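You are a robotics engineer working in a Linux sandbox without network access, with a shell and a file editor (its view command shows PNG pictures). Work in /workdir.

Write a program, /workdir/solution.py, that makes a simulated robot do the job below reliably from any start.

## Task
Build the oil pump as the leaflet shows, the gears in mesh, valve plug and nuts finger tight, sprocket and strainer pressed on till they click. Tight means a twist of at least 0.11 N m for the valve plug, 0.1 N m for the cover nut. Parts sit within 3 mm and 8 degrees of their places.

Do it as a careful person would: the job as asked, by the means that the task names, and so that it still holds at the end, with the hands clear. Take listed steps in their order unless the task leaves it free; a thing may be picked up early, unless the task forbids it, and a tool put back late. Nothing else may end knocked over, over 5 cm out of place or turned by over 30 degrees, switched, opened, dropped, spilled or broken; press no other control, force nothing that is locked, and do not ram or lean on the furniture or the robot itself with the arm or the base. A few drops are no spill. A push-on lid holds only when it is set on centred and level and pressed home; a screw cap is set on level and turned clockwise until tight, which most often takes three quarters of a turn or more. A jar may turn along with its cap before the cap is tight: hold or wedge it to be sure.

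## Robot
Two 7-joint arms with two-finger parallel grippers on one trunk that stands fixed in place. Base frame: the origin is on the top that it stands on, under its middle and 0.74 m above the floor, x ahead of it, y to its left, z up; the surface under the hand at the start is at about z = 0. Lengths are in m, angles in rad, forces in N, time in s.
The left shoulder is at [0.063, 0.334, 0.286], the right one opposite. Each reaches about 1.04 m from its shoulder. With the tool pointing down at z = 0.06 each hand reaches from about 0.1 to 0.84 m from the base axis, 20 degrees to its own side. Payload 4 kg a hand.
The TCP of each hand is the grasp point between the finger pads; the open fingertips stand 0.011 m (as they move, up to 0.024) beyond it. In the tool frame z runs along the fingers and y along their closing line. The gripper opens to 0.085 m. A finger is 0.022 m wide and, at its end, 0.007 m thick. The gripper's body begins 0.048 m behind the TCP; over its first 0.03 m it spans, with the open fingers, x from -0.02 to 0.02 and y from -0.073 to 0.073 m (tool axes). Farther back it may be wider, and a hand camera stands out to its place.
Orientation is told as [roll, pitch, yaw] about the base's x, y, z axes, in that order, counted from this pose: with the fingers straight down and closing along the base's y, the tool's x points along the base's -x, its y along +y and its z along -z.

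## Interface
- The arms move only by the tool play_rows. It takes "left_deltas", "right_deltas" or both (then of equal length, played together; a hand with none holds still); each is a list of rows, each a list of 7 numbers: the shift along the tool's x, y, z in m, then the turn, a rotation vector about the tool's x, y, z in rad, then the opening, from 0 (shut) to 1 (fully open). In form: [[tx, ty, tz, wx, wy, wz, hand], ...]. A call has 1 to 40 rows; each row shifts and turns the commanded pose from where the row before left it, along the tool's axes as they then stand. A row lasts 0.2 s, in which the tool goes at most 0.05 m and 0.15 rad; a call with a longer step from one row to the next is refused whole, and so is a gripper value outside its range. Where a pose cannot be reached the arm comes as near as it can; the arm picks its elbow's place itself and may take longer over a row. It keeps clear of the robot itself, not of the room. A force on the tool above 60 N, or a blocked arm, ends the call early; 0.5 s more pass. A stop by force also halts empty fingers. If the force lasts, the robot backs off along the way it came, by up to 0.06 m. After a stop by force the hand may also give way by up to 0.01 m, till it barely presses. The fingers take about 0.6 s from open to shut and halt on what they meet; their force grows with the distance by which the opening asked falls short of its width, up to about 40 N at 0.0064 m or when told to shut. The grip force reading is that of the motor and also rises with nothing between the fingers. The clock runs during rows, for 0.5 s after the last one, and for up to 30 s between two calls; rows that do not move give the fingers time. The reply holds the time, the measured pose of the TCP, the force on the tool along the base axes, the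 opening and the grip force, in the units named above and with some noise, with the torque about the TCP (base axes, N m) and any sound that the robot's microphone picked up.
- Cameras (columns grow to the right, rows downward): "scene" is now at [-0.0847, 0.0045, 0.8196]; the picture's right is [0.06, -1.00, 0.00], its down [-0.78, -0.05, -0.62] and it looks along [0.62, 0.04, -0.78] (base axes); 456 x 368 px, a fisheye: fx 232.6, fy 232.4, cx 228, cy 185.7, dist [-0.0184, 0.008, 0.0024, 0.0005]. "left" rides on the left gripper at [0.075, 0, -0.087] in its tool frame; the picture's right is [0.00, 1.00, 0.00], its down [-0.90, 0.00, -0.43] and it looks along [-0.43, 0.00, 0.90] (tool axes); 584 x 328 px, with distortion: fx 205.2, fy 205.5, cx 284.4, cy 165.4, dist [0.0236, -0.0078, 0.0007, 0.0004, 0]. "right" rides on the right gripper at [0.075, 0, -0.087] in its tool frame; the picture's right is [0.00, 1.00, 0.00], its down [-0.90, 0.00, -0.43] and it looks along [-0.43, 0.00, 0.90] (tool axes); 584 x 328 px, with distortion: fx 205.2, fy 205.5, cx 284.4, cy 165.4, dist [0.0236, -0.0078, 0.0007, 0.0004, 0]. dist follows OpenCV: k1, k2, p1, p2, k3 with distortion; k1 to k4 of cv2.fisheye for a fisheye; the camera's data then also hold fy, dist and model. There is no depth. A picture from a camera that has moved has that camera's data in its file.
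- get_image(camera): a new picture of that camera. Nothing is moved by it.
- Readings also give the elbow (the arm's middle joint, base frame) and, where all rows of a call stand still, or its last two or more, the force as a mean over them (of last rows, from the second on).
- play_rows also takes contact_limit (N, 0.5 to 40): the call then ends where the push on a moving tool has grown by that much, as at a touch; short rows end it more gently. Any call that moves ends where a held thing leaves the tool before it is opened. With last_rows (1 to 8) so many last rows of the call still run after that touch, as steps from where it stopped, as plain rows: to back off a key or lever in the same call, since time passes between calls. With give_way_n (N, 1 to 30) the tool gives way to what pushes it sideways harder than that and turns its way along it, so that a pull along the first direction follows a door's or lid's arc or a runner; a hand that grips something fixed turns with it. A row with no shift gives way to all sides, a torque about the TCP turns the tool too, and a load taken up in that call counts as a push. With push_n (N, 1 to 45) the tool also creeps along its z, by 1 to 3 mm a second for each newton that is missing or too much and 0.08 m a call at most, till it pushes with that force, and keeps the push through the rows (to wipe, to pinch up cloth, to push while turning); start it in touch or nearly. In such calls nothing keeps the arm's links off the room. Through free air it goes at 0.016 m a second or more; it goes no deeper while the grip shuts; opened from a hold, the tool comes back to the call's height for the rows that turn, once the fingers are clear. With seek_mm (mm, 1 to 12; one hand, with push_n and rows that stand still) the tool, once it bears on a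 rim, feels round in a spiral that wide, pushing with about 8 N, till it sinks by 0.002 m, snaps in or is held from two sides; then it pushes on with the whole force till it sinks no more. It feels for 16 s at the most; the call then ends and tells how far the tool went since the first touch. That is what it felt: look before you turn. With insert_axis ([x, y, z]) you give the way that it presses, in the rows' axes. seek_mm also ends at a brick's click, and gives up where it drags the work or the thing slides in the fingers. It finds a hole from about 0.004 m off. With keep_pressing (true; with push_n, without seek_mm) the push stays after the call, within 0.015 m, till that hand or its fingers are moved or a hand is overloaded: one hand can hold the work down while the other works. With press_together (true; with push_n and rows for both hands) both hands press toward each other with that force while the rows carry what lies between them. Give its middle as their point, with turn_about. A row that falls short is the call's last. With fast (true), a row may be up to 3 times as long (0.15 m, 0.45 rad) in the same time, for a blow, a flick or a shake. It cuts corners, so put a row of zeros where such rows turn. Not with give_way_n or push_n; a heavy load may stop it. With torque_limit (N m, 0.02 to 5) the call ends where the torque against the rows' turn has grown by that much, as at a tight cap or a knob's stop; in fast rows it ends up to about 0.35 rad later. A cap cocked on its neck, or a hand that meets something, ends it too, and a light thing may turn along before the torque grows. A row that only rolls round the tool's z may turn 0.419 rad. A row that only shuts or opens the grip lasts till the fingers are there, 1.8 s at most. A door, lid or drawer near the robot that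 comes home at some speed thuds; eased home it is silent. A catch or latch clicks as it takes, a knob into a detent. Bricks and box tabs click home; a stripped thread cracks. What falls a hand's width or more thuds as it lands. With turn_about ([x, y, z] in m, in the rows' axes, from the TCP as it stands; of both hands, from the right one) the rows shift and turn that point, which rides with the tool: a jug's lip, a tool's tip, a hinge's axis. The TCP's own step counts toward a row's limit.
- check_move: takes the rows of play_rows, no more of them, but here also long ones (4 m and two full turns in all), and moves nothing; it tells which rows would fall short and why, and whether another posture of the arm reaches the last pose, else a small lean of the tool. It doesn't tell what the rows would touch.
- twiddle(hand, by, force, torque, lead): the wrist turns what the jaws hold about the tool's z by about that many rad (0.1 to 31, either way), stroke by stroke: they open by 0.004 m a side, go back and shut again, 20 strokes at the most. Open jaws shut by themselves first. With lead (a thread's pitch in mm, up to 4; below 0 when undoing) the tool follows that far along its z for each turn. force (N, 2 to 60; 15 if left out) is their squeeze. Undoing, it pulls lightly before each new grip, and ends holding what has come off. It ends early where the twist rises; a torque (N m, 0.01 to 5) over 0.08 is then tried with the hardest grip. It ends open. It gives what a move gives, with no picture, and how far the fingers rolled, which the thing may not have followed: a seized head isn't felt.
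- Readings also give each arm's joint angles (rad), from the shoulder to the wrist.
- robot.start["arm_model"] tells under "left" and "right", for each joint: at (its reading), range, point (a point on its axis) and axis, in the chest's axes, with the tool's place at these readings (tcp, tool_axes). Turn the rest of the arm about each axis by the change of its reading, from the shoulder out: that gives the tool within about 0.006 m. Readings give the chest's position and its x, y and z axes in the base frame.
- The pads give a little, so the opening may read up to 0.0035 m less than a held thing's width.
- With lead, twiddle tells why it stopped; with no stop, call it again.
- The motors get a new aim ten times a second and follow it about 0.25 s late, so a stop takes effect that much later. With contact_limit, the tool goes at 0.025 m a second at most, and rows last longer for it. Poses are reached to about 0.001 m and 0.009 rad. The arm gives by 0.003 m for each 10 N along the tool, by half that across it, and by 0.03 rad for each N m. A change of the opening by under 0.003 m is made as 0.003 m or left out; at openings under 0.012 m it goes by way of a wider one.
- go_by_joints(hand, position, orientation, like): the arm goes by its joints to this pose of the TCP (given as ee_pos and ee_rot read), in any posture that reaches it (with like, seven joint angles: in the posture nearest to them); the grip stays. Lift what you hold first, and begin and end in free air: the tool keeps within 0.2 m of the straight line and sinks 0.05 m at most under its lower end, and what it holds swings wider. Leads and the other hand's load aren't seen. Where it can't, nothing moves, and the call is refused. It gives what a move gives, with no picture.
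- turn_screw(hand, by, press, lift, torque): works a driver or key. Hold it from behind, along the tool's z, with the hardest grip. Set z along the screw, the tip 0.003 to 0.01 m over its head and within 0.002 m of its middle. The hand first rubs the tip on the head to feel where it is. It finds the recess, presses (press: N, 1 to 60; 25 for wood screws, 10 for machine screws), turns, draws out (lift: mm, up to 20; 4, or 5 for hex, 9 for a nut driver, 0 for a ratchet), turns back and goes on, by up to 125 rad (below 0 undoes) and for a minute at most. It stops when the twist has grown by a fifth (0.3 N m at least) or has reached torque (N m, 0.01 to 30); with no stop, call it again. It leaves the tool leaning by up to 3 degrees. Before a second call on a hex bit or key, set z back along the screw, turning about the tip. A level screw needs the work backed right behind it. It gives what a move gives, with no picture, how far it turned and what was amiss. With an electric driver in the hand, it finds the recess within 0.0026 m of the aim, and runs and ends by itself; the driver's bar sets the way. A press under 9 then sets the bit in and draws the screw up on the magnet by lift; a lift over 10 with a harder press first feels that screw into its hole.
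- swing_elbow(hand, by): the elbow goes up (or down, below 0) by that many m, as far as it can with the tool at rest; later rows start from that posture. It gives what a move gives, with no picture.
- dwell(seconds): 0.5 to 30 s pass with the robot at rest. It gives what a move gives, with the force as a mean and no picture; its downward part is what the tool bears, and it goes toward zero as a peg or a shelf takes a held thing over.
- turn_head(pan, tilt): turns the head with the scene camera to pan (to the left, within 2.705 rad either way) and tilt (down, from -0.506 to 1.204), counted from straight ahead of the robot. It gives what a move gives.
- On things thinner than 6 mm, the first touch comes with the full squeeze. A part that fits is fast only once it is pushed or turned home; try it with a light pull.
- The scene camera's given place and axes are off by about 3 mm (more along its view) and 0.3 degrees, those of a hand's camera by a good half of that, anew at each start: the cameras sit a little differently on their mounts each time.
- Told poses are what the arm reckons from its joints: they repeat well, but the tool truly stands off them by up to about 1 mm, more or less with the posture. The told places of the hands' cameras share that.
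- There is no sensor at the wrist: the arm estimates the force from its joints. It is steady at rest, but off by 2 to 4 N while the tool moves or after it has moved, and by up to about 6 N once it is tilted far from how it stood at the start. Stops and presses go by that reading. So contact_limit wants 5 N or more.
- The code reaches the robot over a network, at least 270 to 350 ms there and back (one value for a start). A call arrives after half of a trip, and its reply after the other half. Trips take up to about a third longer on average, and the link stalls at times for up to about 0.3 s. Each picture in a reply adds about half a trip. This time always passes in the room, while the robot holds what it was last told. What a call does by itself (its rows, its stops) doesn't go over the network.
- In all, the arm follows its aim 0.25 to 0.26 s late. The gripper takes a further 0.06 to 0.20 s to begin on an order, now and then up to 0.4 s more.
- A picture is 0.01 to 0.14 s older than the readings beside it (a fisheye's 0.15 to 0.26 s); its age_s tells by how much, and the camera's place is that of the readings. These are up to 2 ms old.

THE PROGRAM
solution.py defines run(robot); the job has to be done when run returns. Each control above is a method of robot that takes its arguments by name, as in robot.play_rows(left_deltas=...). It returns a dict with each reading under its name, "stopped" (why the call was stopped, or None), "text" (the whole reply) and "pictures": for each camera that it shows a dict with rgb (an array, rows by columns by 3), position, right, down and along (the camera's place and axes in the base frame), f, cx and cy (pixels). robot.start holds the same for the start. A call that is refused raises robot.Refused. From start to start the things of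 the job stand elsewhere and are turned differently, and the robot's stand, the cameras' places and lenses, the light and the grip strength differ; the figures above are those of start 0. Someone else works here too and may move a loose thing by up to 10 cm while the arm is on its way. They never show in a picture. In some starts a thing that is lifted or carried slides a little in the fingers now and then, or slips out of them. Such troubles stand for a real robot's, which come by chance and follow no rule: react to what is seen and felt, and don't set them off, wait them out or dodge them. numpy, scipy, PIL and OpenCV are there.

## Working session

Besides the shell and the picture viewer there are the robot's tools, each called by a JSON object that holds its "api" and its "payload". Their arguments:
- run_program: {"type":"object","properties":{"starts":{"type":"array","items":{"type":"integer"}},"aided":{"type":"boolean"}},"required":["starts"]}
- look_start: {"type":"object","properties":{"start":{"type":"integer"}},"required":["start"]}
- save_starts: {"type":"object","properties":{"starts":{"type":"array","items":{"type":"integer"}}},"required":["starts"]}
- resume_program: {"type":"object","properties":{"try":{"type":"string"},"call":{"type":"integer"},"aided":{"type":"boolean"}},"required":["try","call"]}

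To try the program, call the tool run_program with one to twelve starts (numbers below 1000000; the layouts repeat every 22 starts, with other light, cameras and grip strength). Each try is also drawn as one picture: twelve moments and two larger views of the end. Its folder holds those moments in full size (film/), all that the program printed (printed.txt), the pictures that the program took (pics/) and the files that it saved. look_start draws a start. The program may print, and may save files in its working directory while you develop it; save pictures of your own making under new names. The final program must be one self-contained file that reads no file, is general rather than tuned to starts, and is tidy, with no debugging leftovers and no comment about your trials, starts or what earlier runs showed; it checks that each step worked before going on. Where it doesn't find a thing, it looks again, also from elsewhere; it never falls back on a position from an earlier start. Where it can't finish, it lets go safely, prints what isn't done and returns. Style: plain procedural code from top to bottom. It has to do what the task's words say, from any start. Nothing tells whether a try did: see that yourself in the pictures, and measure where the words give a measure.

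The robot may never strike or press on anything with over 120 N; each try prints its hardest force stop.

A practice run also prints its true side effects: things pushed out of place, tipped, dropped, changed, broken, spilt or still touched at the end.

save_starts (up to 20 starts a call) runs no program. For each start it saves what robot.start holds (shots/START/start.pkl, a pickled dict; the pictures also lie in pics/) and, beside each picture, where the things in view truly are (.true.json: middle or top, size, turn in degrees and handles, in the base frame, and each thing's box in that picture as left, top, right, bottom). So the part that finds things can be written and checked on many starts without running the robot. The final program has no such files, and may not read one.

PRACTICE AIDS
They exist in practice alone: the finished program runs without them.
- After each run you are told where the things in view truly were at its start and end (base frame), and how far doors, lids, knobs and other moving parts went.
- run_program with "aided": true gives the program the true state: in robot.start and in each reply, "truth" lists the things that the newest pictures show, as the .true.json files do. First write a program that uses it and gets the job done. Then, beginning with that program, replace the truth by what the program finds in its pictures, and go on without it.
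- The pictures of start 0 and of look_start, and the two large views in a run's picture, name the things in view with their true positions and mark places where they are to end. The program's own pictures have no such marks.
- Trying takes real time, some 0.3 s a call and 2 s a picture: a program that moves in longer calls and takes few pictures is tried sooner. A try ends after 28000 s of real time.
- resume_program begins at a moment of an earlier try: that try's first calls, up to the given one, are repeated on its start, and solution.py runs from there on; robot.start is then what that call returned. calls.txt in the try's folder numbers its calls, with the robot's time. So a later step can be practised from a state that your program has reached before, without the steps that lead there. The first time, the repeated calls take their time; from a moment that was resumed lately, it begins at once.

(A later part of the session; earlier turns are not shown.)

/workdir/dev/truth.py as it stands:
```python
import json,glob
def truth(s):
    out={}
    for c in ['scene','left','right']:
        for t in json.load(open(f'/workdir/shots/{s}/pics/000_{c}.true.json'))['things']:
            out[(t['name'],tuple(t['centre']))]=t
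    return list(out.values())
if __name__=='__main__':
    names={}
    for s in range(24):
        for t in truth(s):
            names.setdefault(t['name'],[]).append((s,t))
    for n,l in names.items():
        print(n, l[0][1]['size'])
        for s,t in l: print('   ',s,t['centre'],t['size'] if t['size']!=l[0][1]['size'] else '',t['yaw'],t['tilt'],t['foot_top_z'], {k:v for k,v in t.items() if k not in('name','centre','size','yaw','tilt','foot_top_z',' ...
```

{"api": "run_program", "payload": {"starts": [0], "aided": true}}

```text
start 0: the program ran to its end; ended at 33 s after 25 calls; force stops 0; side effects: none; picture: runs/004_start0/film.png
truly, at the start (base frame, m): idler spindle middle [0.46, -0.141, 0.023], turned -27.0 degrees; idler gear middle [0.213, -0.214, 0.018], turned -143.0 degrees; drive gear middle [0.33, 0.155, 0.037], turned -58.0 degrees; relief spring middle [0.308, -0.083, 0.022], turned -104.0 degrees; red gasket middle [0.372, 0.053, 0.017], turned -90.0 degrees; pump cover middle [0.4, -0.314, 0.026], turned -160.0 degrees; valve plug middle [0.34, -0.464, 0.011], turned -31.0 degrees; cover nut middle [0.442, -0.213, 0.005], turned 97.0 degrees; cover nut middle [0.311, -0.28, 0.015], turned -165.0 degrees; drive sprocket middle [0.23, -0.313, 0.019], turned -107.0 degrees; pickup strainer middle [0.373, 0.248, 0.016], turned -12.0 degrees; cover rest middle [0.379, -0.361, 0.008], turned -57.0 degrees; valve block middle [0.257, -0.423, 0.012], turned -85.0 degrees; leaflet middle [0.616, -0.167, 0.133], turned -90.0 degrees; gasket rest middle [0.372, 0.053, 0.008], turned -90.0 degrees; gear block middle [0.257, 0.103, 0.008], turned -90.0 degrees
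truly, at the end (base frame, m): idler spindle middle [0.46, -0.141, 0.023], turned -27.0 degrees; idler gear middle [0.213, -0.214, 0.018], turned -143.0 degrees; drive gear middle [0.33, 0.155, 0.037], turned -58.0 degrees; relief piston middle [0.173, -0.434, 0.012], turned -19.0 degrees; relief spring middle [0.308, -0.083, 0.022], turned -104.0 degrees; red gasket middle [0.372, 0.053, 0.017], turned -90.0 degrees; pump cover middle [0.4, -0.314, 0.026], turned -160.0 degrees; valve plug middle [0.34, -0.464, 0.011], turned -31.0 degrees; cover nut middle [0.442, -0.213, 0.005], turned 97.0 degrees; cover nut middle [0.157, -0.324, 0.005], turned 135.0 degrees; cover nut middle [0.13, -0.225, 0.005], turned -112.0 degrees; cover nut middle [0.311, -0.28, 0.015], turned -165.0 degrees; drive sprocket middle [0.23, -0.313, 0.019], turned -107.0 degrees; pickup strainer middle [0.373, 0.248, 0.016], turned -12.0 degrees; cover rest middle [0.379, -0.361, 0.008], turned -57.0 degrees; gasket rest middle [0.372, 0.053, 0.008], turned -90.0 degrees
 pan, tilt: [0.059, 0.902] []
taken
clock: 27.4
left_ee_pos: [0.3492, 0.2999, 0.3503]
left_ee_rot: [0.0, 0.0, 0.0]
left_wrist_force: [0.3, -2.2, -1.3]
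left_wrist_torque: [0.24, -0.15, 0.02]
left_finger_gap: 0.0853
left_grasp_force: 0.0
left_joint angles: [0.063, -0.047, -0.035, 1.766, -0.002, 1.422, 3.044]
left_elbow: [0.04, 0.3369, 0.7058]
right_ee_pos: [0.2995, -0.2195, 0.1195]
right_ee_rot: [0.007, 0.0, 0.002]
right_wrist_force: [0.5, 0.6, 0.7]
right_wrist_torque: [-0.26, -0.14, 0.19]
right_finger_gap: 0.0853
right_grasp_force: 0.0
right_joint angles: [1.478, 0.763, 1.655, 2.382, -0.911, 1.072, -2.377]
right_elbow: [0.099, -0.0369, 0.5849]
right joints allow a turn about the tool's z of: [1.222, -6.283]
chest position: [0.0, -0.0001, 0.2859]
chest axes: [[1.0, 0.0, 0.0], [0.0, 1.0, 0.0], [0.0, 0.0, 1.0]]
head pan, tilt: [0.059, 0.902] []
taken
clock: 29.6
left_ee_pos: [0.3492, 0.3001, 0.3502]
left_ee_rot: [0.0, 0.0, 0.0]
left_wrist_force: [0.3, -2.1, -1.3]
left_wrist_torque: [0.23, -0.16, 0.03]
left_finger_gap: 0.0853
left_grasp_force: 0.0
left_joint angles: [0.063, -0.047, -0.035, 1.766, -0.002, 1.422, 3.044]
left_elbow: [0.04, 0.3369, 0.7058]
right_ee_pos: [0.3001, -0.0994, 0.1198]
right_ee_rot: [-0.002, 0.0, 0.0]
right_wrist_force: [-0.6, -0.9, 1.3]
right_wrist_torque: [0.03, -0.29, 0.12]
right_finger_gap: 0.0853
right_grasp_force: 0.1
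right_joint angles: [1.712, 0.909, 1.597, 2.178, -0.991, 1.23, -2.77]
right_elbow: [0.024, 0.004, 0.5388]
right joints allow a turn about the tool's z of: [0.524, -6.283]
chest position: [0.0, -0.0001, 0.2859]
chest axes: [[1.0, 0.0, 0.0], [0.0, 1.0, 0.0], [0.0, 0.0, 1.0]]
head pan, tilt: [0.059, 0.902] []
taken
clock: 32.0
left_ee_pos: [0.3492, 0.3, 0.3503]
left_ee_rot: [0.0, 0.0, 0.0]
left_wrist_force: [0.3, -2.2, -1.3]
left_wrist_torque: [0.23, -0.14, 0.02]
left_finger_gap: 0.0853
left_grasp_force: 0.1
left_joint angles: [0.063, -0.047, -0.035, 1.766, -0.002, 1.422, 3.044]
left_elbow: [0.04, 0.3369, 0.7058]
right_ee_pos: [0.3301, -0.1611, 0.14]
right_ee_rot: [0.002, 0.444, -0.003]
right_wrist_force: [-2.1, -0.5, -0.7]
right_wrist_torque: [0.12, -0.42, 0.07]
right_finger_gap: 0.0853
right_grasp_force: 0.1
right_joint angles: [1.159, 0.923, 1.333, 1.857, -0.768, 1.607, -2.672]
right_elbow: [0.205, -0.023, 0.5348]
right joints allow a turn about the tool's z of: [0.698, -6.283]
chest position: [0.0, -0.0001, 0.2859]
chest axes: [[1.0, 0.0, 0.0], [0.0, 1.0, 0.0], [0.0, 0.0, 1.0]]
head pan, tilt: [0.059, 0.902] []
taken
```

```bash
cd /workdir; ls -R runs/004_start0; head -c 2500 runs/004_start0/printed.txt; cat runs/004_start0/calls.txt
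```

```text
runs/004_start0:
calls.txt
film
film.png
pics
printed.txt
solution.py

runs/004_start0/film:
00_0s.png
01_5s.png
02_5s.png
03_12s.png
04_12s.png
05_17s.png
06_17s.png
07_23s.png
08_23s.png
09_30s.png
10_30s.png
11_33s.png

runs/004_start0/pics:
000_left.json
000_left.png
000_right.json
000_right.png
000_scene.json
000_scene.png
005_right.json
005_right.png
007_right.json
007_right.png
010_right.json
010_right.png
012_right.json
012_right.png
014_right.json
014_right.png
017_right.json
017_right.png
021_right.json
021_right.png
023_right.json
023_right.png
025_right.json
025_right.png
028_right.json
028_right.png
030_right.json
030_right.png
clock: 2.5
left_ee_pos: [0.3492, 0.3008, 0.3502]
left_ee_rot: [-0.002, -0.002, 0.002]
left_wrist_force: [0.7, -2.4, -1.4]
left_wrist_torque: [0.4, -0.13, 0.0]
left_finger_gap: 0.0853
left_grasp_force: 0.1
left_joint angles: [0.059, -0.047, -0.033, 1.766, -0.003, 1.422, 3.047]
left_elbow: [0.04, 0.3369, 0.7058]
right_ee_pos: [0.4109, -0.4405, 0.273]
right_ee_rot: [0.0, 0.002, -0.002]
right_wrist_force: [-0.7, 0.3, 0.4]
right_wrist_torque: [-0.04, -0.07, 0.0]
right_finger_gap: 0.0853
right_grasp_force: 0.1
right_joint angles: [0.719, 0.436, 1.456, 1.799, -0.447, 1.316, -2.299]
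right_elbow: [0.2049, -0.217, 0.665]
left joints allow a turn about the tool's z of: [0.0, -6.109]
chest position: [0.0, -0.0001, 0.2859]
chest axes: [[1.0, 0.0001, 0.0], [-0.0001, 1.0, 0.0], [0.0, 0.0, 1.0]]
head pan, tilt: [0.059, 0.902] []
clock: 5.0
left_ee_pos: [0.3491, 0.3001, 0.3502]
left_ee_rot: [0.0, 0.0, 0.0]
left_wrist_force: [0.3, -2.1, -1.4]
left_wrist_torque: [0.23, -0.11, 0.01]
left_finger_gap: 0.0853
left_grasp_force: 0.0
left_joint angles: [0.063, -0.047, -0.035, 1.766, -0.002, 1.422, 3.044]
left_elbow: [0.04, 0.3369, 0.7058]
right_ee_pos: [0.3501, -0.2993, 0.2998]
right_ee_rot: [0.0, -0.606, 0.0]
right_wrist_force: [1.5, -0.7, 0.1]
right_wrist_torque: [0.1, 0.15, 0.13]
right_finger_gap: 0.0853
right_grasp_force: 0.1
right_joint angles: [1.845, 0.77, 2.688, 2.388, -0.855, 1.169, -2.012]
right_elbow: [-0.003, -0.0422, 0.5859]
right joints allow a turn about the tool's z of: [1.571, -3.665]
chest position: [0.0, -0.0001, 0.2859]
chest axes: [[1.0, 0.0, 0.0], [0.0, 1.0, 0.0], [0.0, 0.0, 1.0]]
head pan, tilt: [0.059, 0.902] []
clock: 7.3
left_ee_pos: [0.3493, 0.3001, 0.3503]
left_ee_rot: [0.0, 0.0, 0.002]
left_wrist_force: [0.3, -2.2, -1.2]
left_wrist_torque: [0.25, -0.14, 0.02]
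left_finger_gap: 0.0853
left_grasp_force: 0.1
left_joint angles: [0.063, -0.047, -0.035, 1.766, -0.002, 1.422, 3.044]
left_elbow: [0.04, 0.3369, 0.7058]
right_ee_pos: [0.5891, -0.2885, 0.259]
right_ee_rot: [-0.002, -0.597, 1 2.5 s play_rows
2 5.0 s play_rows
3 7.3 s play_rows
4 7.7 s get_image
5 9.7 s play_rows
6 10.0 s get_image
7 11.9 s play_rows
8 12.2 s get_image
9 14.7 s play_rows
10 15.0 s get_image
11 16.9 s play_rows
12 17.2 s get_image
13 19.1 s play_rows
14 19.4 s get_image
15 21.9 s play_rows
16 23.4 s play_rows
17 23.7 s get_image
18 25.4 s play_rows
19 25.7 s get_image
20 27.4 s play_rows
21 27.8 s get_image
22 29.6 s play_rows
23 30.0 s get_image
24 32.0 s play_rows
25 32.4 s get_image
```

View /workdir/runs/004_start0/film.png

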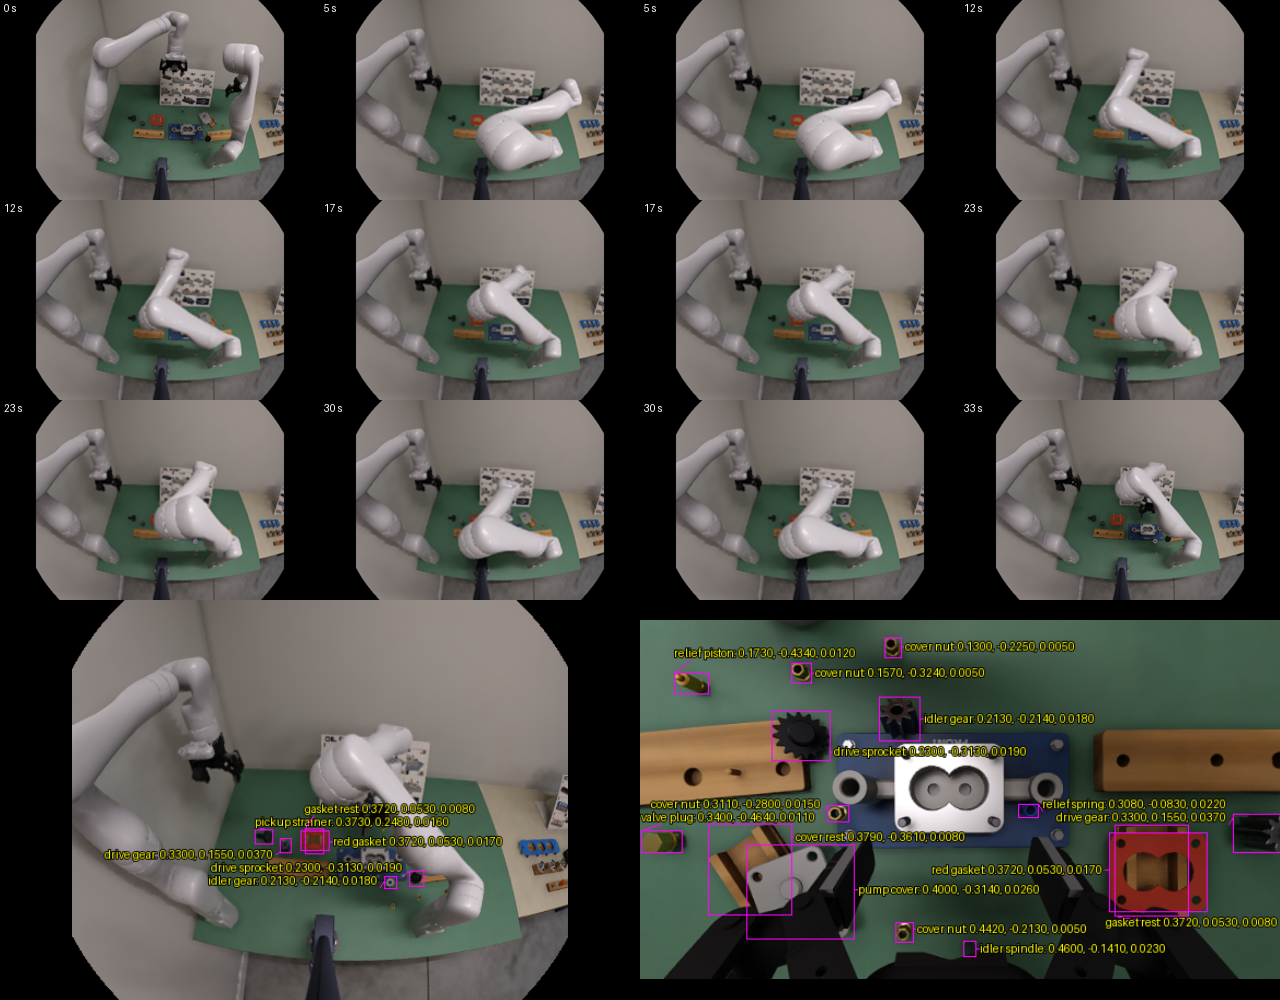

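```bash
cd /workdir; python3 -c "
from PIL import Image
d='runs/004_start0/pics/'
for k,ns in enumerate([['005','007','010'],['012','014','017']]):
  for n in ns:
    im=Image.open(d+n+'_right.png').rotate(180).resize((584*3,328*3),Image.LANCZOS); im.save(f'dev/leaf_{n}.png')
for n in ['021','023','025','028','030']:
    im=Image.open(d+n+'_right.png').rotate(180).resize((584*3,328*3),Image.LANCZOS); im.save(f'dev/leaf_{n}.png')
"
```

```text
(no output)
```

View /workdir/dev/leaf_007.png

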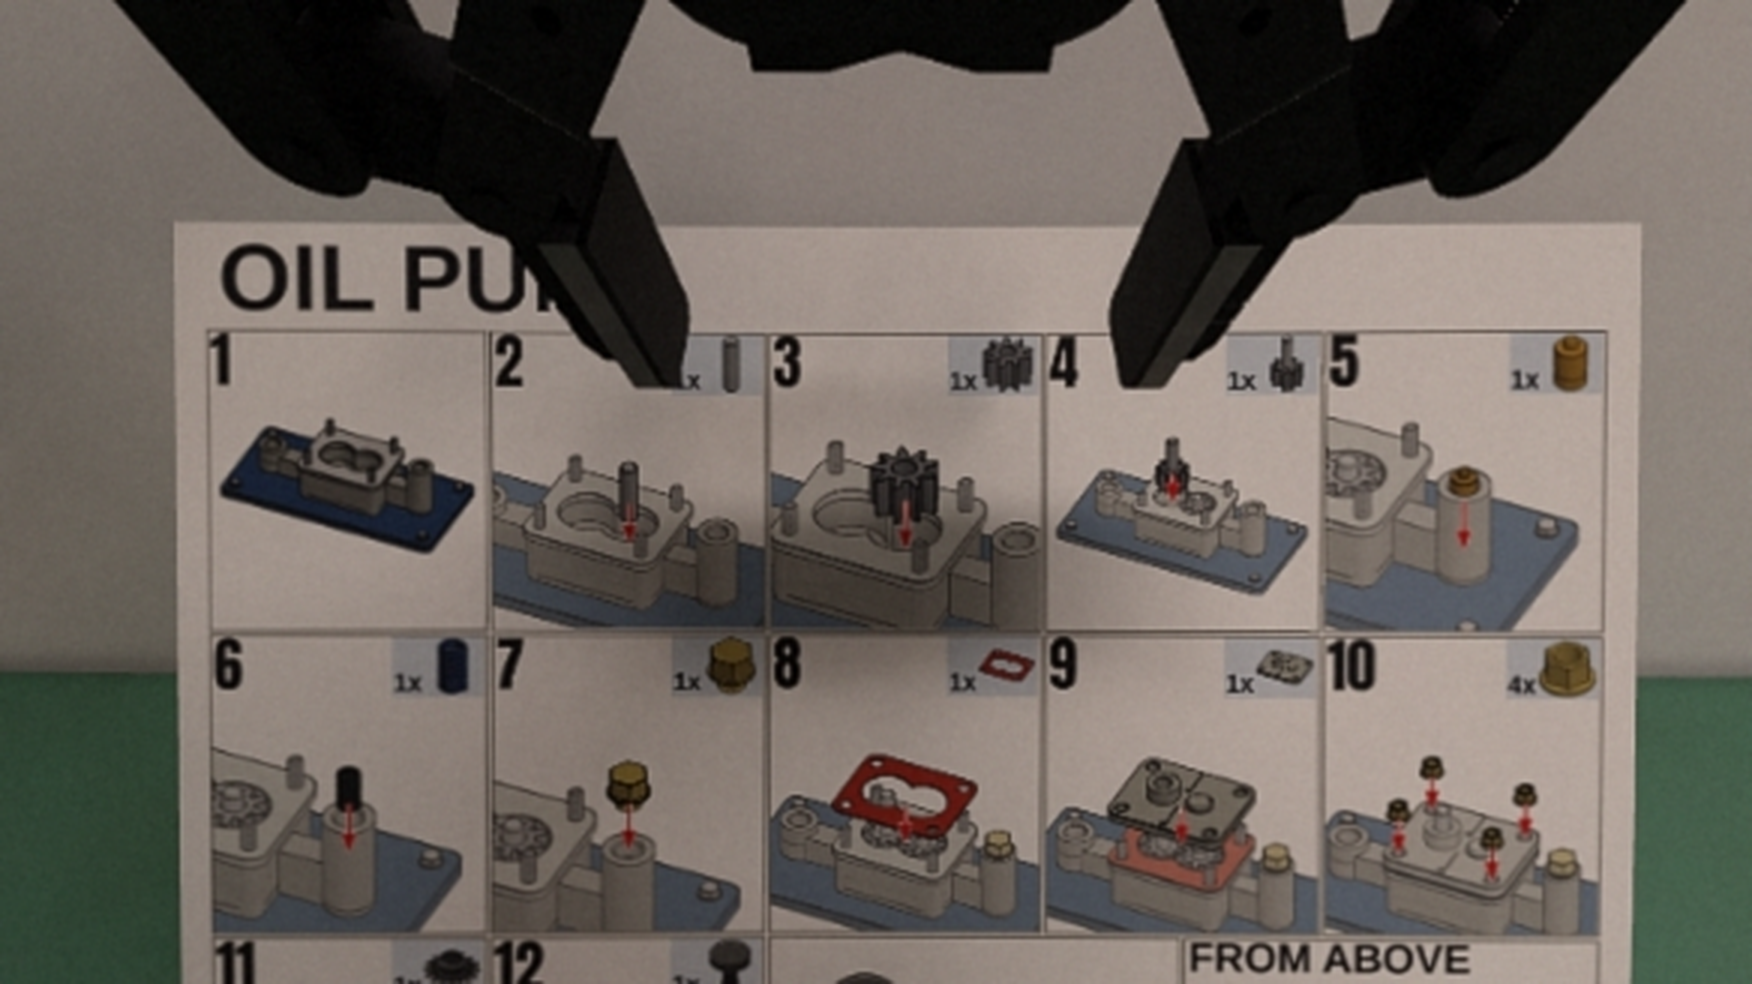

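View /workdir/dev/leaf_014.png

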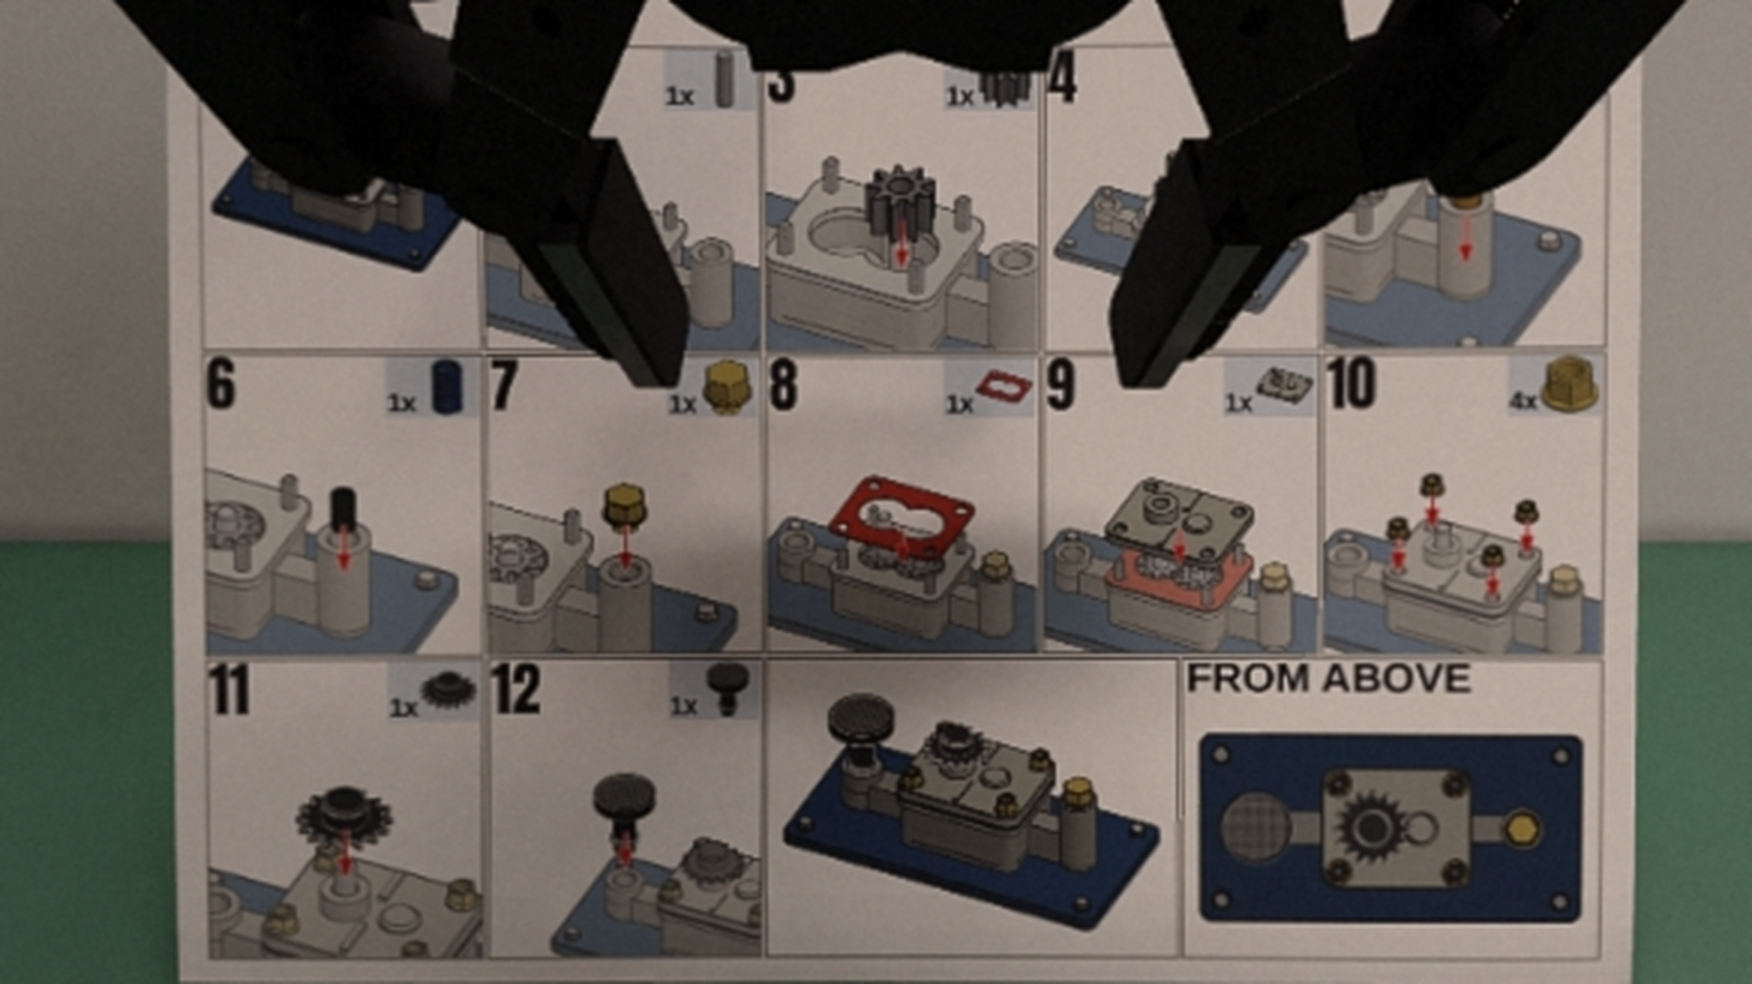

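View /workdir/dev/leaf_023.png

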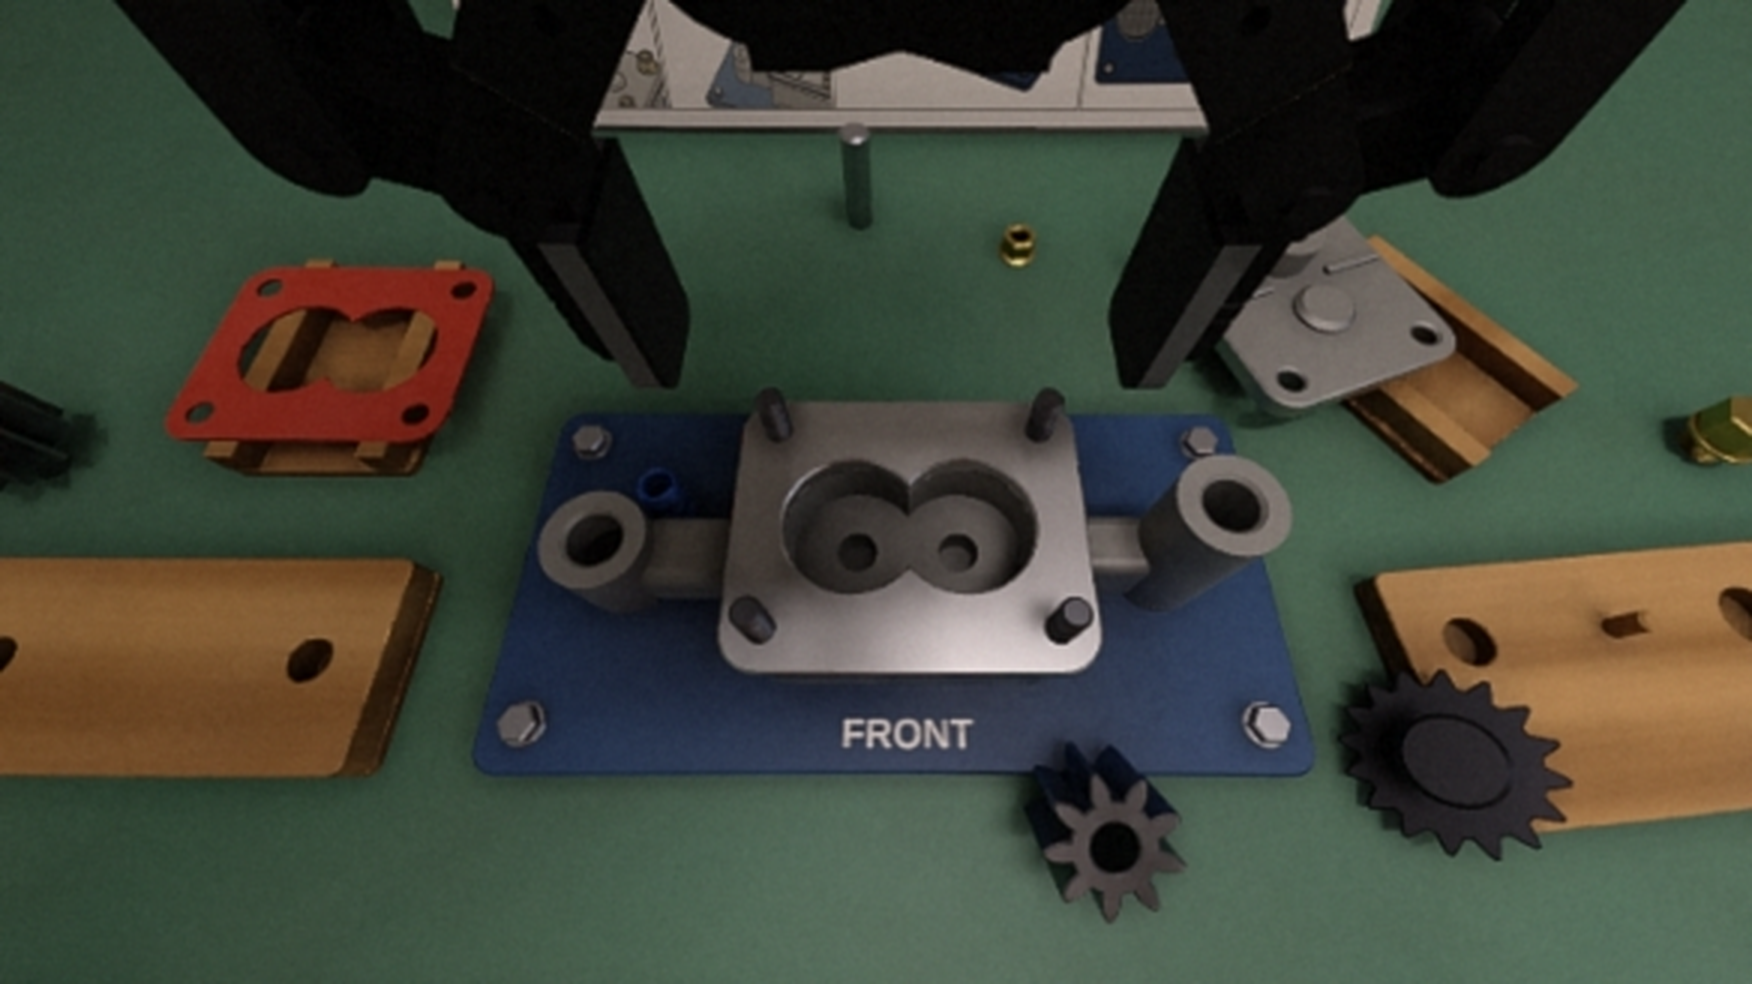

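View /workdir/dev/leaf_030.png

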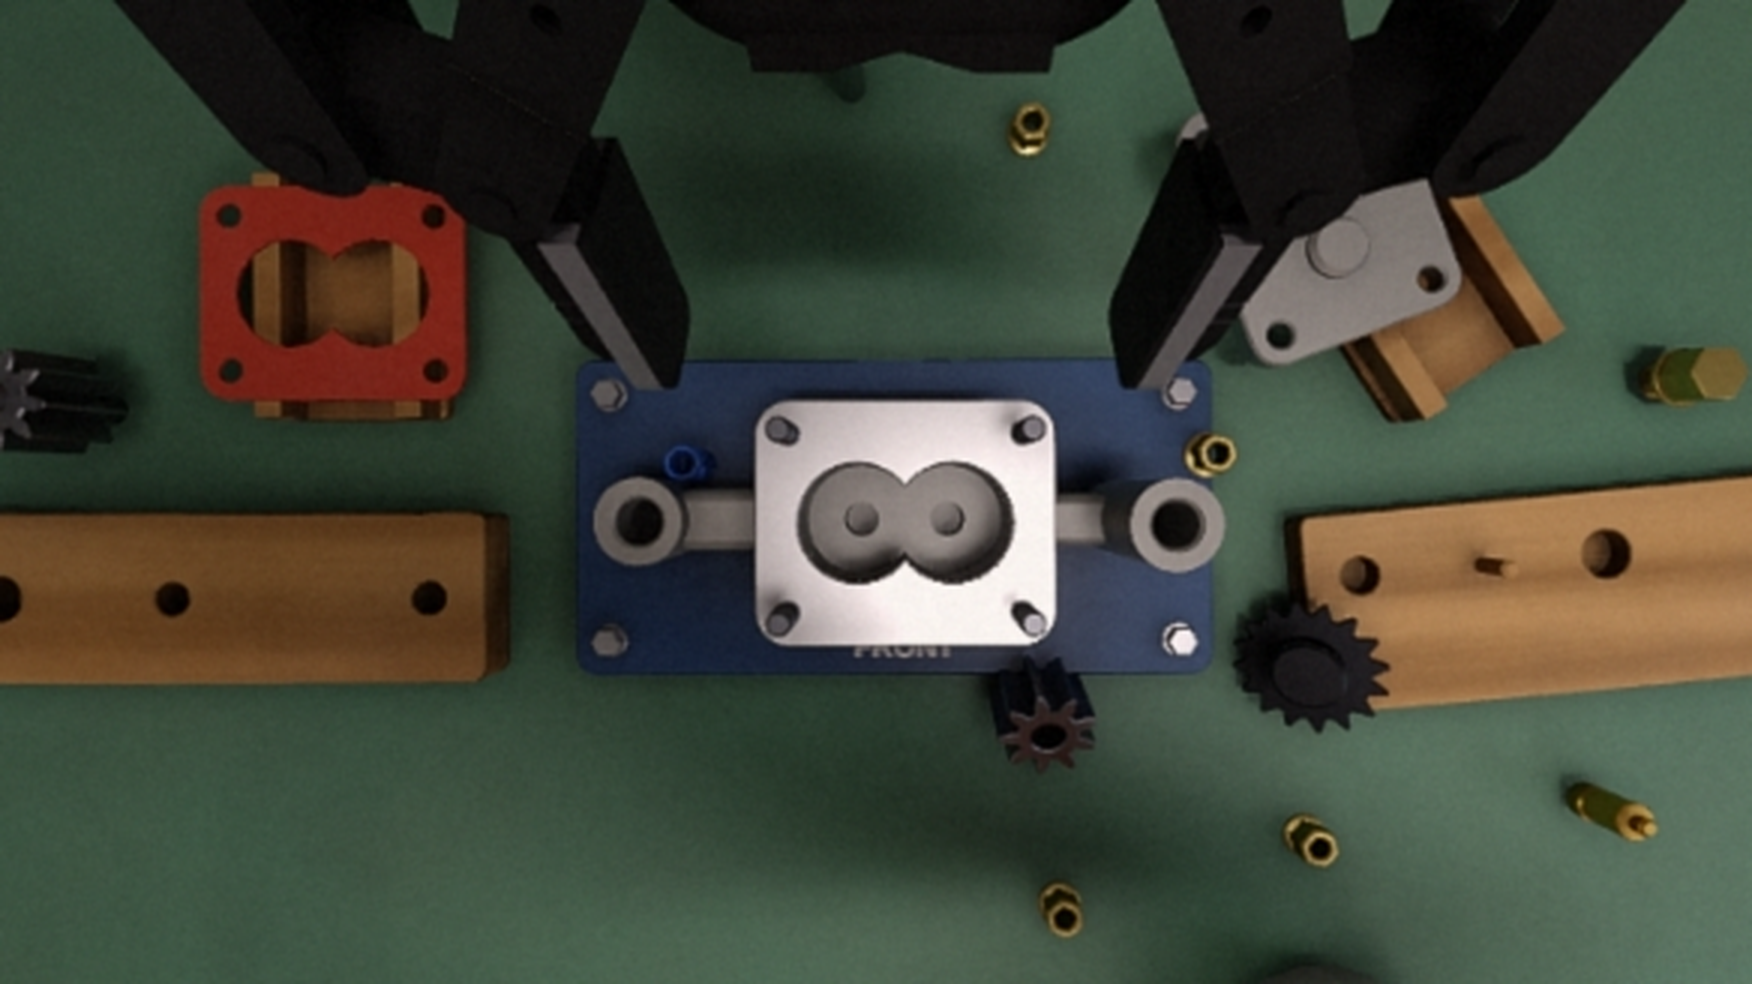

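```bash
cd /workdir; which gcc cc g++ clang; python3 -c "
import importlib
for m in ['torch','numba','sklearn','skimage','matplotlib','jax']:
    try: importlib.import_module(m); print(m,'yes')
    except Exception as e: print(m,'no')
"; lscpu | grep -E "Model name|Flags" | cut -c1-300
cat > dev/base.py <<'E'
import numpy as np, pickle, os, sys, json, time
import cv2
from scipy.spatial.transform import Rotation as Rot
R0=np.diag([-1.,1.,-1.])
def rot(rpy): return Rot.from_euler('xyz',rpy).as_matrix()@R0
def rpy(R): return Rot.from_matrix(R@R0).as_euler('xyz')
def rv(v): return Rot.from_rotvec(v).as_matrix()
CAM=np.array([0.075,0,-0.087])
SH={'left':np.array([0.06,0.33,0.286]),'right':np.array([0.06,-0.33,0.286])}
S={}
def begin(robot):
    S['robot']=robot; S['r']=robot.start; S['g']={h:min(1,robot.start[h+'_finger_gap']/0.085) for h in SH}
def pose(h):
    r=S['r']; return np.array(r[h+'_ee_pos']),rot(r[h+'_ee_rot'])
def brief(h,tag=''):
    r=S['r']
    first=[l for l in r['text'].split('\n') if not l.startswith(('clock','left','right','chest','head'))]
    print(tag,'t',r['clock'],h,r[h+'_ee_pos'],r[h+'_ee_rot'],'F',r[h+'_wrist_force'],'T',r[h+'_wrist_torque'],'gap',r[h+'_finger_gap'],r[h+'_grasp_force'],'q',r[h+'_joint angles'],'STOP',r['stopped'],first)
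def rows_for(path,g):
    rows=[]
    for (p0,Ra),(p1,Rb) in zip(path,path[1:]):
        rows.append([float(x) for x in (*(Ra.T@(p1-p0)),*Rot.from_matrix(Ra.T@Rb).as_rotvec(),g)])
    return rows
def line(p0,Ra,p1,Rb,step=0.045,ang=0.14):
    w=Rot.from_matrix(Ra.T@Rb).as_rotvec(); d=np.array(p1)-p0
    n=int(max(np.linalg.norm(d)/step,np.linalg.norm(w)/ang))+1
    return [(p0+d*i/n,Ra@rv(w*i/n)) for i in range(n+1)]
def play(h,rows,**kw):
    for i in range(0,len(rows),40):
        S['r']=S['robot'].play_rows(**{h+'_deltas':rows[i:i+40]},**kw)
        if S['r']['stopped']: break
    return S['r']
def move(h,p,R=None,g=None,step=0.045,**kw):
    if g is not None: S['g'][h]=g
    p0,Ra=pose(h)
    if R is None: R=Ra
    return play(h,rows_for(line(p0,Ra,p,R,step),S['g'][h]),**kw)
def polar(h,p,R):
    d=p-SH[h]; az=np.arctan2(d[1],d[0])
    z=R[:,2]; ax=np.cross([0,0,-1],z); s=np.linalg.norm(ax)
    tilt=ax/max(s,1e-9)*np.arctan2(s,-z[2])
    x=(rv(-tilt)@R)[:,0]
    spin=(np.arctan2(x[1],x[0])-az+np.pi)%(2*np.pi)-np.pi
    return np.array([az,np.hypot(d[0],d[1]),p[2],spin,*(rv([0,0,-az])@tilt)[:2]])
def unpolar(h,c):
    az,r,z,spin,t0,t1=c
    p=np.array([SH[h][0]+r*np.cos(az),SH[h][1]+r*np.sin(az),z])
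    return p,rv([0,0,az])@rv([t0,t1,0])@rv([0,0,spin+np.pi])@R0
def swing(h,p,R,g=None,**kw):
    if g is not None: S['g'][h]=g
    a=polar(h,*pose(h)); b=polar(h,np.array(p,float),R)
    for n in range(1,200):
        path=[unpolar(h,a+(b-a)*i/n) for i in range(n+1)]
        rows=rows_for(path,S['g'][h]); A=np.array(rows)
        if np.linalg.norm(A[:,:3],axis=1).max()<0.048 and np.linalg.norm(A[:,3:6],axis=1).max()<0.145: break
    return play(h,rows,**kw)
def pic(h,tag=''):
    r=S['robot'].get_image(camera=h); S['r']=r
    p=dict(r['pictures'][h]); p['hand']=h; p['tag']=tag; p['truth']=r.get('truth'); p['read']={k:v for k,v in r.items() if k not in('pictures','truth','text')}
    S.setdefault('pics',[]).append(p); return p
def dump(name='pics.pkl'): pickle.dump(S.get('pics',[]),open(name,'wb'))
E
cat > dev/exp1.py <<'E'
def run(robot):
    begin(robot)
    t0=time.time()
    for h,y in(('left',0.42),('right',-0.42)):
        p,R=pose(h)
        move(h,[0.40,p[1],0.37]); brief(h,'up')
        tp=np.array([0.38,y,0.33]); az=np.arctan2(*(tp-SH[h])[1::-1])
        tp,R=unpolar(h,[az,0.33,0.33,0,0,0])
        S['r']=robot.go_by_joints(hand=h,position=tp.tolist(),orientation=rpy(R).tolist(),like=[-az if h=='left' else az,0,0,1.7,0,1.4,0]); brief(h,'gbj')
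    print('real',time.time()-t0)
    for pan,tilt in((0,1.0),(0.9,0.8),(1.9,0.7),(-0.9,0.8),(-1.9,0.7)):
        S['r']=robot.turn_head(pan=pan,tilt=tilt); pic('scene')
    print('real',time.time()-t0)
    h='left'
    tp=np.array([0.3,-0.1,0.2]); R=rot([0,0,1.57])
    swing(h,tp,R); brief(h,'swing')
    for i in range(3):
        play(h,[[0]*6+[1]]); brief(h,'zero')
    for i in range(3):
        move(h,tp,R); brief(h,'corr')
    for i in range(4):
        play(h,[[0.0003,0,0,0,0,0,1]]); brief(h,'0.3mm')
    for i in range(4):
        play(h,[[0,0.0005,0,0,0,0,1]]); brief(h,'0.5mm')
    for i in range(3):
        play(h,[[0,0,0,0.004,0,0,1]]); brief(h,'4mrad')
    for i in range(3):
        play(h,[[0.02,0.02,0.02,0,0,0,1]]); brief(h,'fwd')
        play(h,[[-0.02,-0.02,-0.02,0,0,0,1]]); brief(h,'back')
    print('real',time.time()-t0)
    for g in (0.8,0.6,0.4,0.2,0.1,0.0,1.0):
        play(h,[[0]*6+[g]]); brief(h,'g%.1f'%g); pic(h,'g%.1f'%g)
    print('real',time.time()-t0)
    r=robot.check_move(left_deltas=[[0,0.3,0,0,0,0,1],[0,0.6,0,0,0,0,1]]); print({k:v for k,v in r.items() if k!='pictures'})
    r=robot.check_move(left_deltas=[[0,0.03,0,0,0,0,1]]); print(r['text'])
    dump()
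E
cat dev/base.py dev/exp1.py > solution.py
```

```text
torch no
numba no
sklearn no
skimage no
matplotlib no
jax no
which: no gcc in (/usr/local/sbin:/usr/local/bin:/usr/sbin:/usr/bin:/sbin:/bin)
which: no cc in (/usr/local/sbin:/usr/local/bin:/usr/sbin:/usr/bin:/sbin:/bin)
which: no g++ in (/usr/local/sbin:/usr/local/bin:/usr/sbin:/usr/bin:/sbin:/bin)
which: no clang in (/usr/local/sbin:/usr/local/bin:/usr/sbin:/usr/bin:/sbin:/bin)
bash: lscpu: command not found
```

{"api": "run_program", "payload": {"starts": [0]}}

```text
start 0: the program crashed; ended at 32 s after 14 calls; force stops 0; side effects: none; picture: runs/005_start0/film.png
truly, at the start (base frame, m): idler spindle middle [0.46, -0.141, 0.023], turned -27.0 degrees; idler gear middle [0.213, -0.214, 0.018], turned -143.0 degrees; drive gear middle [0.33, 0.155, 0.037], turned -58.0 degrees; relief spring middle [0.308, -0.083, 0.022], turned -104.0 degrees; red gasket middle [0.372, 0.053, 0.017], turned -90.0 degrees; pump cover middle [0.4, -0.314, 0.026], turned -160.0 degrees; valve plug middle [0.34, -0.464, 0.011], turned -31.0 degrees; cover nut middle [0.442, -0.213, 0.005], turned 97.0 degrees; cover nut middle [0.311, -0.28, 0.015], turned -165.0 degrees; drive sprocket middle [0.23, -0.313, 0.019], turned -107.0 degrees; pickup strainer middle [0.373, 0.248, 0.016], turned -12.0 degrees; cover rest middle [0.379, -0.361, 0.008], turned -57.0 degrees; valve block middle [0.257, -0.423, 0.012], turned -85.0 degrees; leaflet middle [0.616, -0.167, 0.133], turned -90.0 degrees; gasket rest middle [0.372, 0.053, 0.008], turned -90.0 degrees; gear block middle [0.257, 0.103, 0.008], turned -90.0 degrees
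truly, at the end (base frame, m): idler spindle middle [0.46, -0.141, 0.023], turned -27.0 degrees; idler gear middle [0.213, -0.214, 0.018], turned -143.0 degrees; drive gear middle [0.33, 0.155, 0.037], turned -58.0 degrees; relief piston middle [0.173, -0.434, 0.012], turned -19.0 degrees; relief spring middle [0.308, -0.083, 0.022], turned -104.0 degrees; red gasket middle [0.372, 0.053, 0.017], turned -90.0 degrees; pump cover middle [0.4, -0.314, 0.026], turned -160.0 degrees; valve plug middle [0.34, -0.464, 0.011], turned -31.0 degrees; cover nut middle [0.442, -0.213, 0.005], turned 97.0 degrees; cover nut middle [0.157, -0.324, 0.005], turned 135.0 degrees; cover nut middle [0.13, -0.225, 0.005], turned -112.0 degrees; cover nut middle [0.311, -0.28, 0.015], turned -165.0 degrees; drive sprocket middle [0.23, -0.313, 0.019], turned -107.0 degrees; pickup strainer middle [0.373, 0.248, 0.016], turned -12.0 degrees; cover rest middle [0.379, -0.361, 0.008], turned -57.0 degrees; valve block middle [0.257, -0.423, 0.012], turned -85.0 degrees
up t 1.6 left [0.3998, -0.0347, 0.3699] [0.0, 0.0, 0.002] F [0.5, -2.1, -0.5] T [0.04, -0.28, -0.18] gap 0.0853 0.1 q [0.695, 0.466, -0.229, 1.061, 0.103, 1.623, 2.248] STOP None []
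gbj t 9.1 left [0.392, 0.3759, 0.3383] [0.028, 0.01, -2.904] F [18.2, -37.7, 11.6] T [2.43, 0.63, -1.16] gap 0.082 0.1 q [-0.134, 0.052, 0.035, 1.705, -0.03, 1.372, -0.063] STOP None []
up t 10.7 right [0.3998, -0.4406, 0.3703] [0.0, 0.0, -0.002] F [-3.2, 0.2, -0.3] T [-0.16, -0.6, 0.17] gap 0.0853 0.0 q [0.838, 0.328, 1.58, 1.573, -0.328, 1.571, -2.402] STOP None []
gbj t 18.7 right [0.3775, -0.4201, 0.3294] [0.0, -0.002, 2.866] F [0.3, -1.9, -1.3] T [0.36, 0.02, 0.19] gap 0.0853 0.0 q [-0.115, 0.051, 0.175, 1.735, -0.009, 1.358, 0.016] STOP None []
real 9.199115753173828
real 17.491548776626587
Traceback (most recent call last):
  File "solution.py", line 77, in run
    swing(h,tp,R); brief(h,'swing')
    ~~~~~^^^^^^^^
  File "solution.py", line 51, in swing
    a=polar(h,*pose(h)); b=polar(h,np.array(p,float),R)
               ~~~~^^^
  File "solution.py", line 14, in pose
    r=S['r']; return np.array(r[h+'_ee_pos']),rot(r[h+'_ee_rot'])
                              ~^^^^^^^^^^^^^
KeyError: 'left_ee_pos'
```

View /workdir/runs/005_start0/film.png

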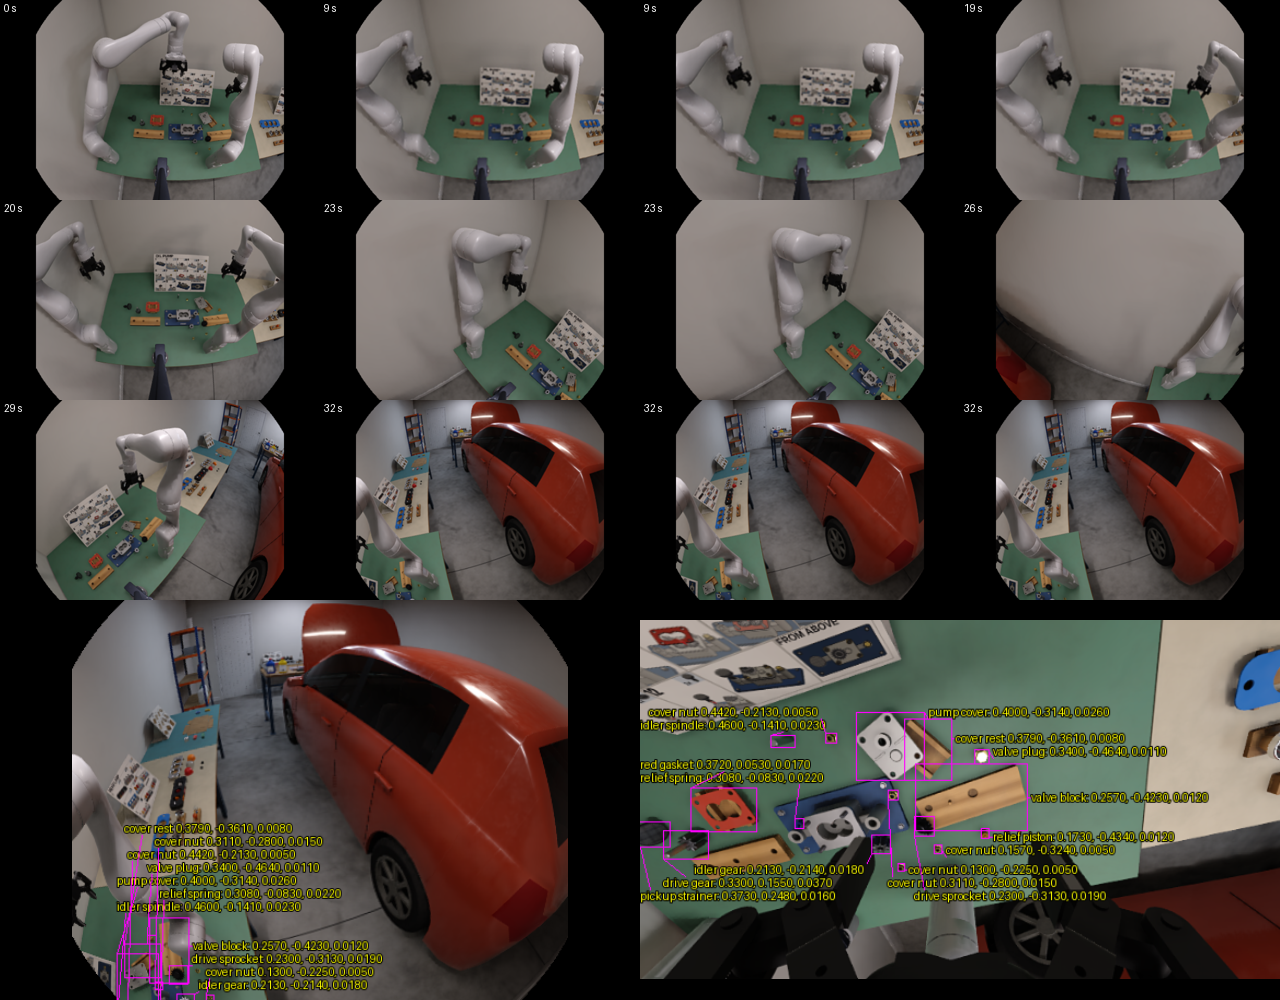

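```bash
cd /workdir; python3 -c "
from PIL import Image
import glob
fs=sorted(glob.glob('runs/005_start0/pics/*scene.png'))
print(fs)
W=Image.new('RGB',(456*3,368*2))
for i,f in enumerate(fs[:6]): W.paste(Image.open(f),((i%3)*456,(i//3)*368))
W.save('dev/v.png')"
```

```text
['runs/005_start0/pics/000_scene.png', 'runs/005_start0/pics/008_scene.png', 'runs/005_start0/pics/010_scene.png', 'runs/005_start0/pics/012_scene.png', 'runs/005_start0/pics/014_scene.png', 'runs/005_start0/pics/016_scene.png']
```

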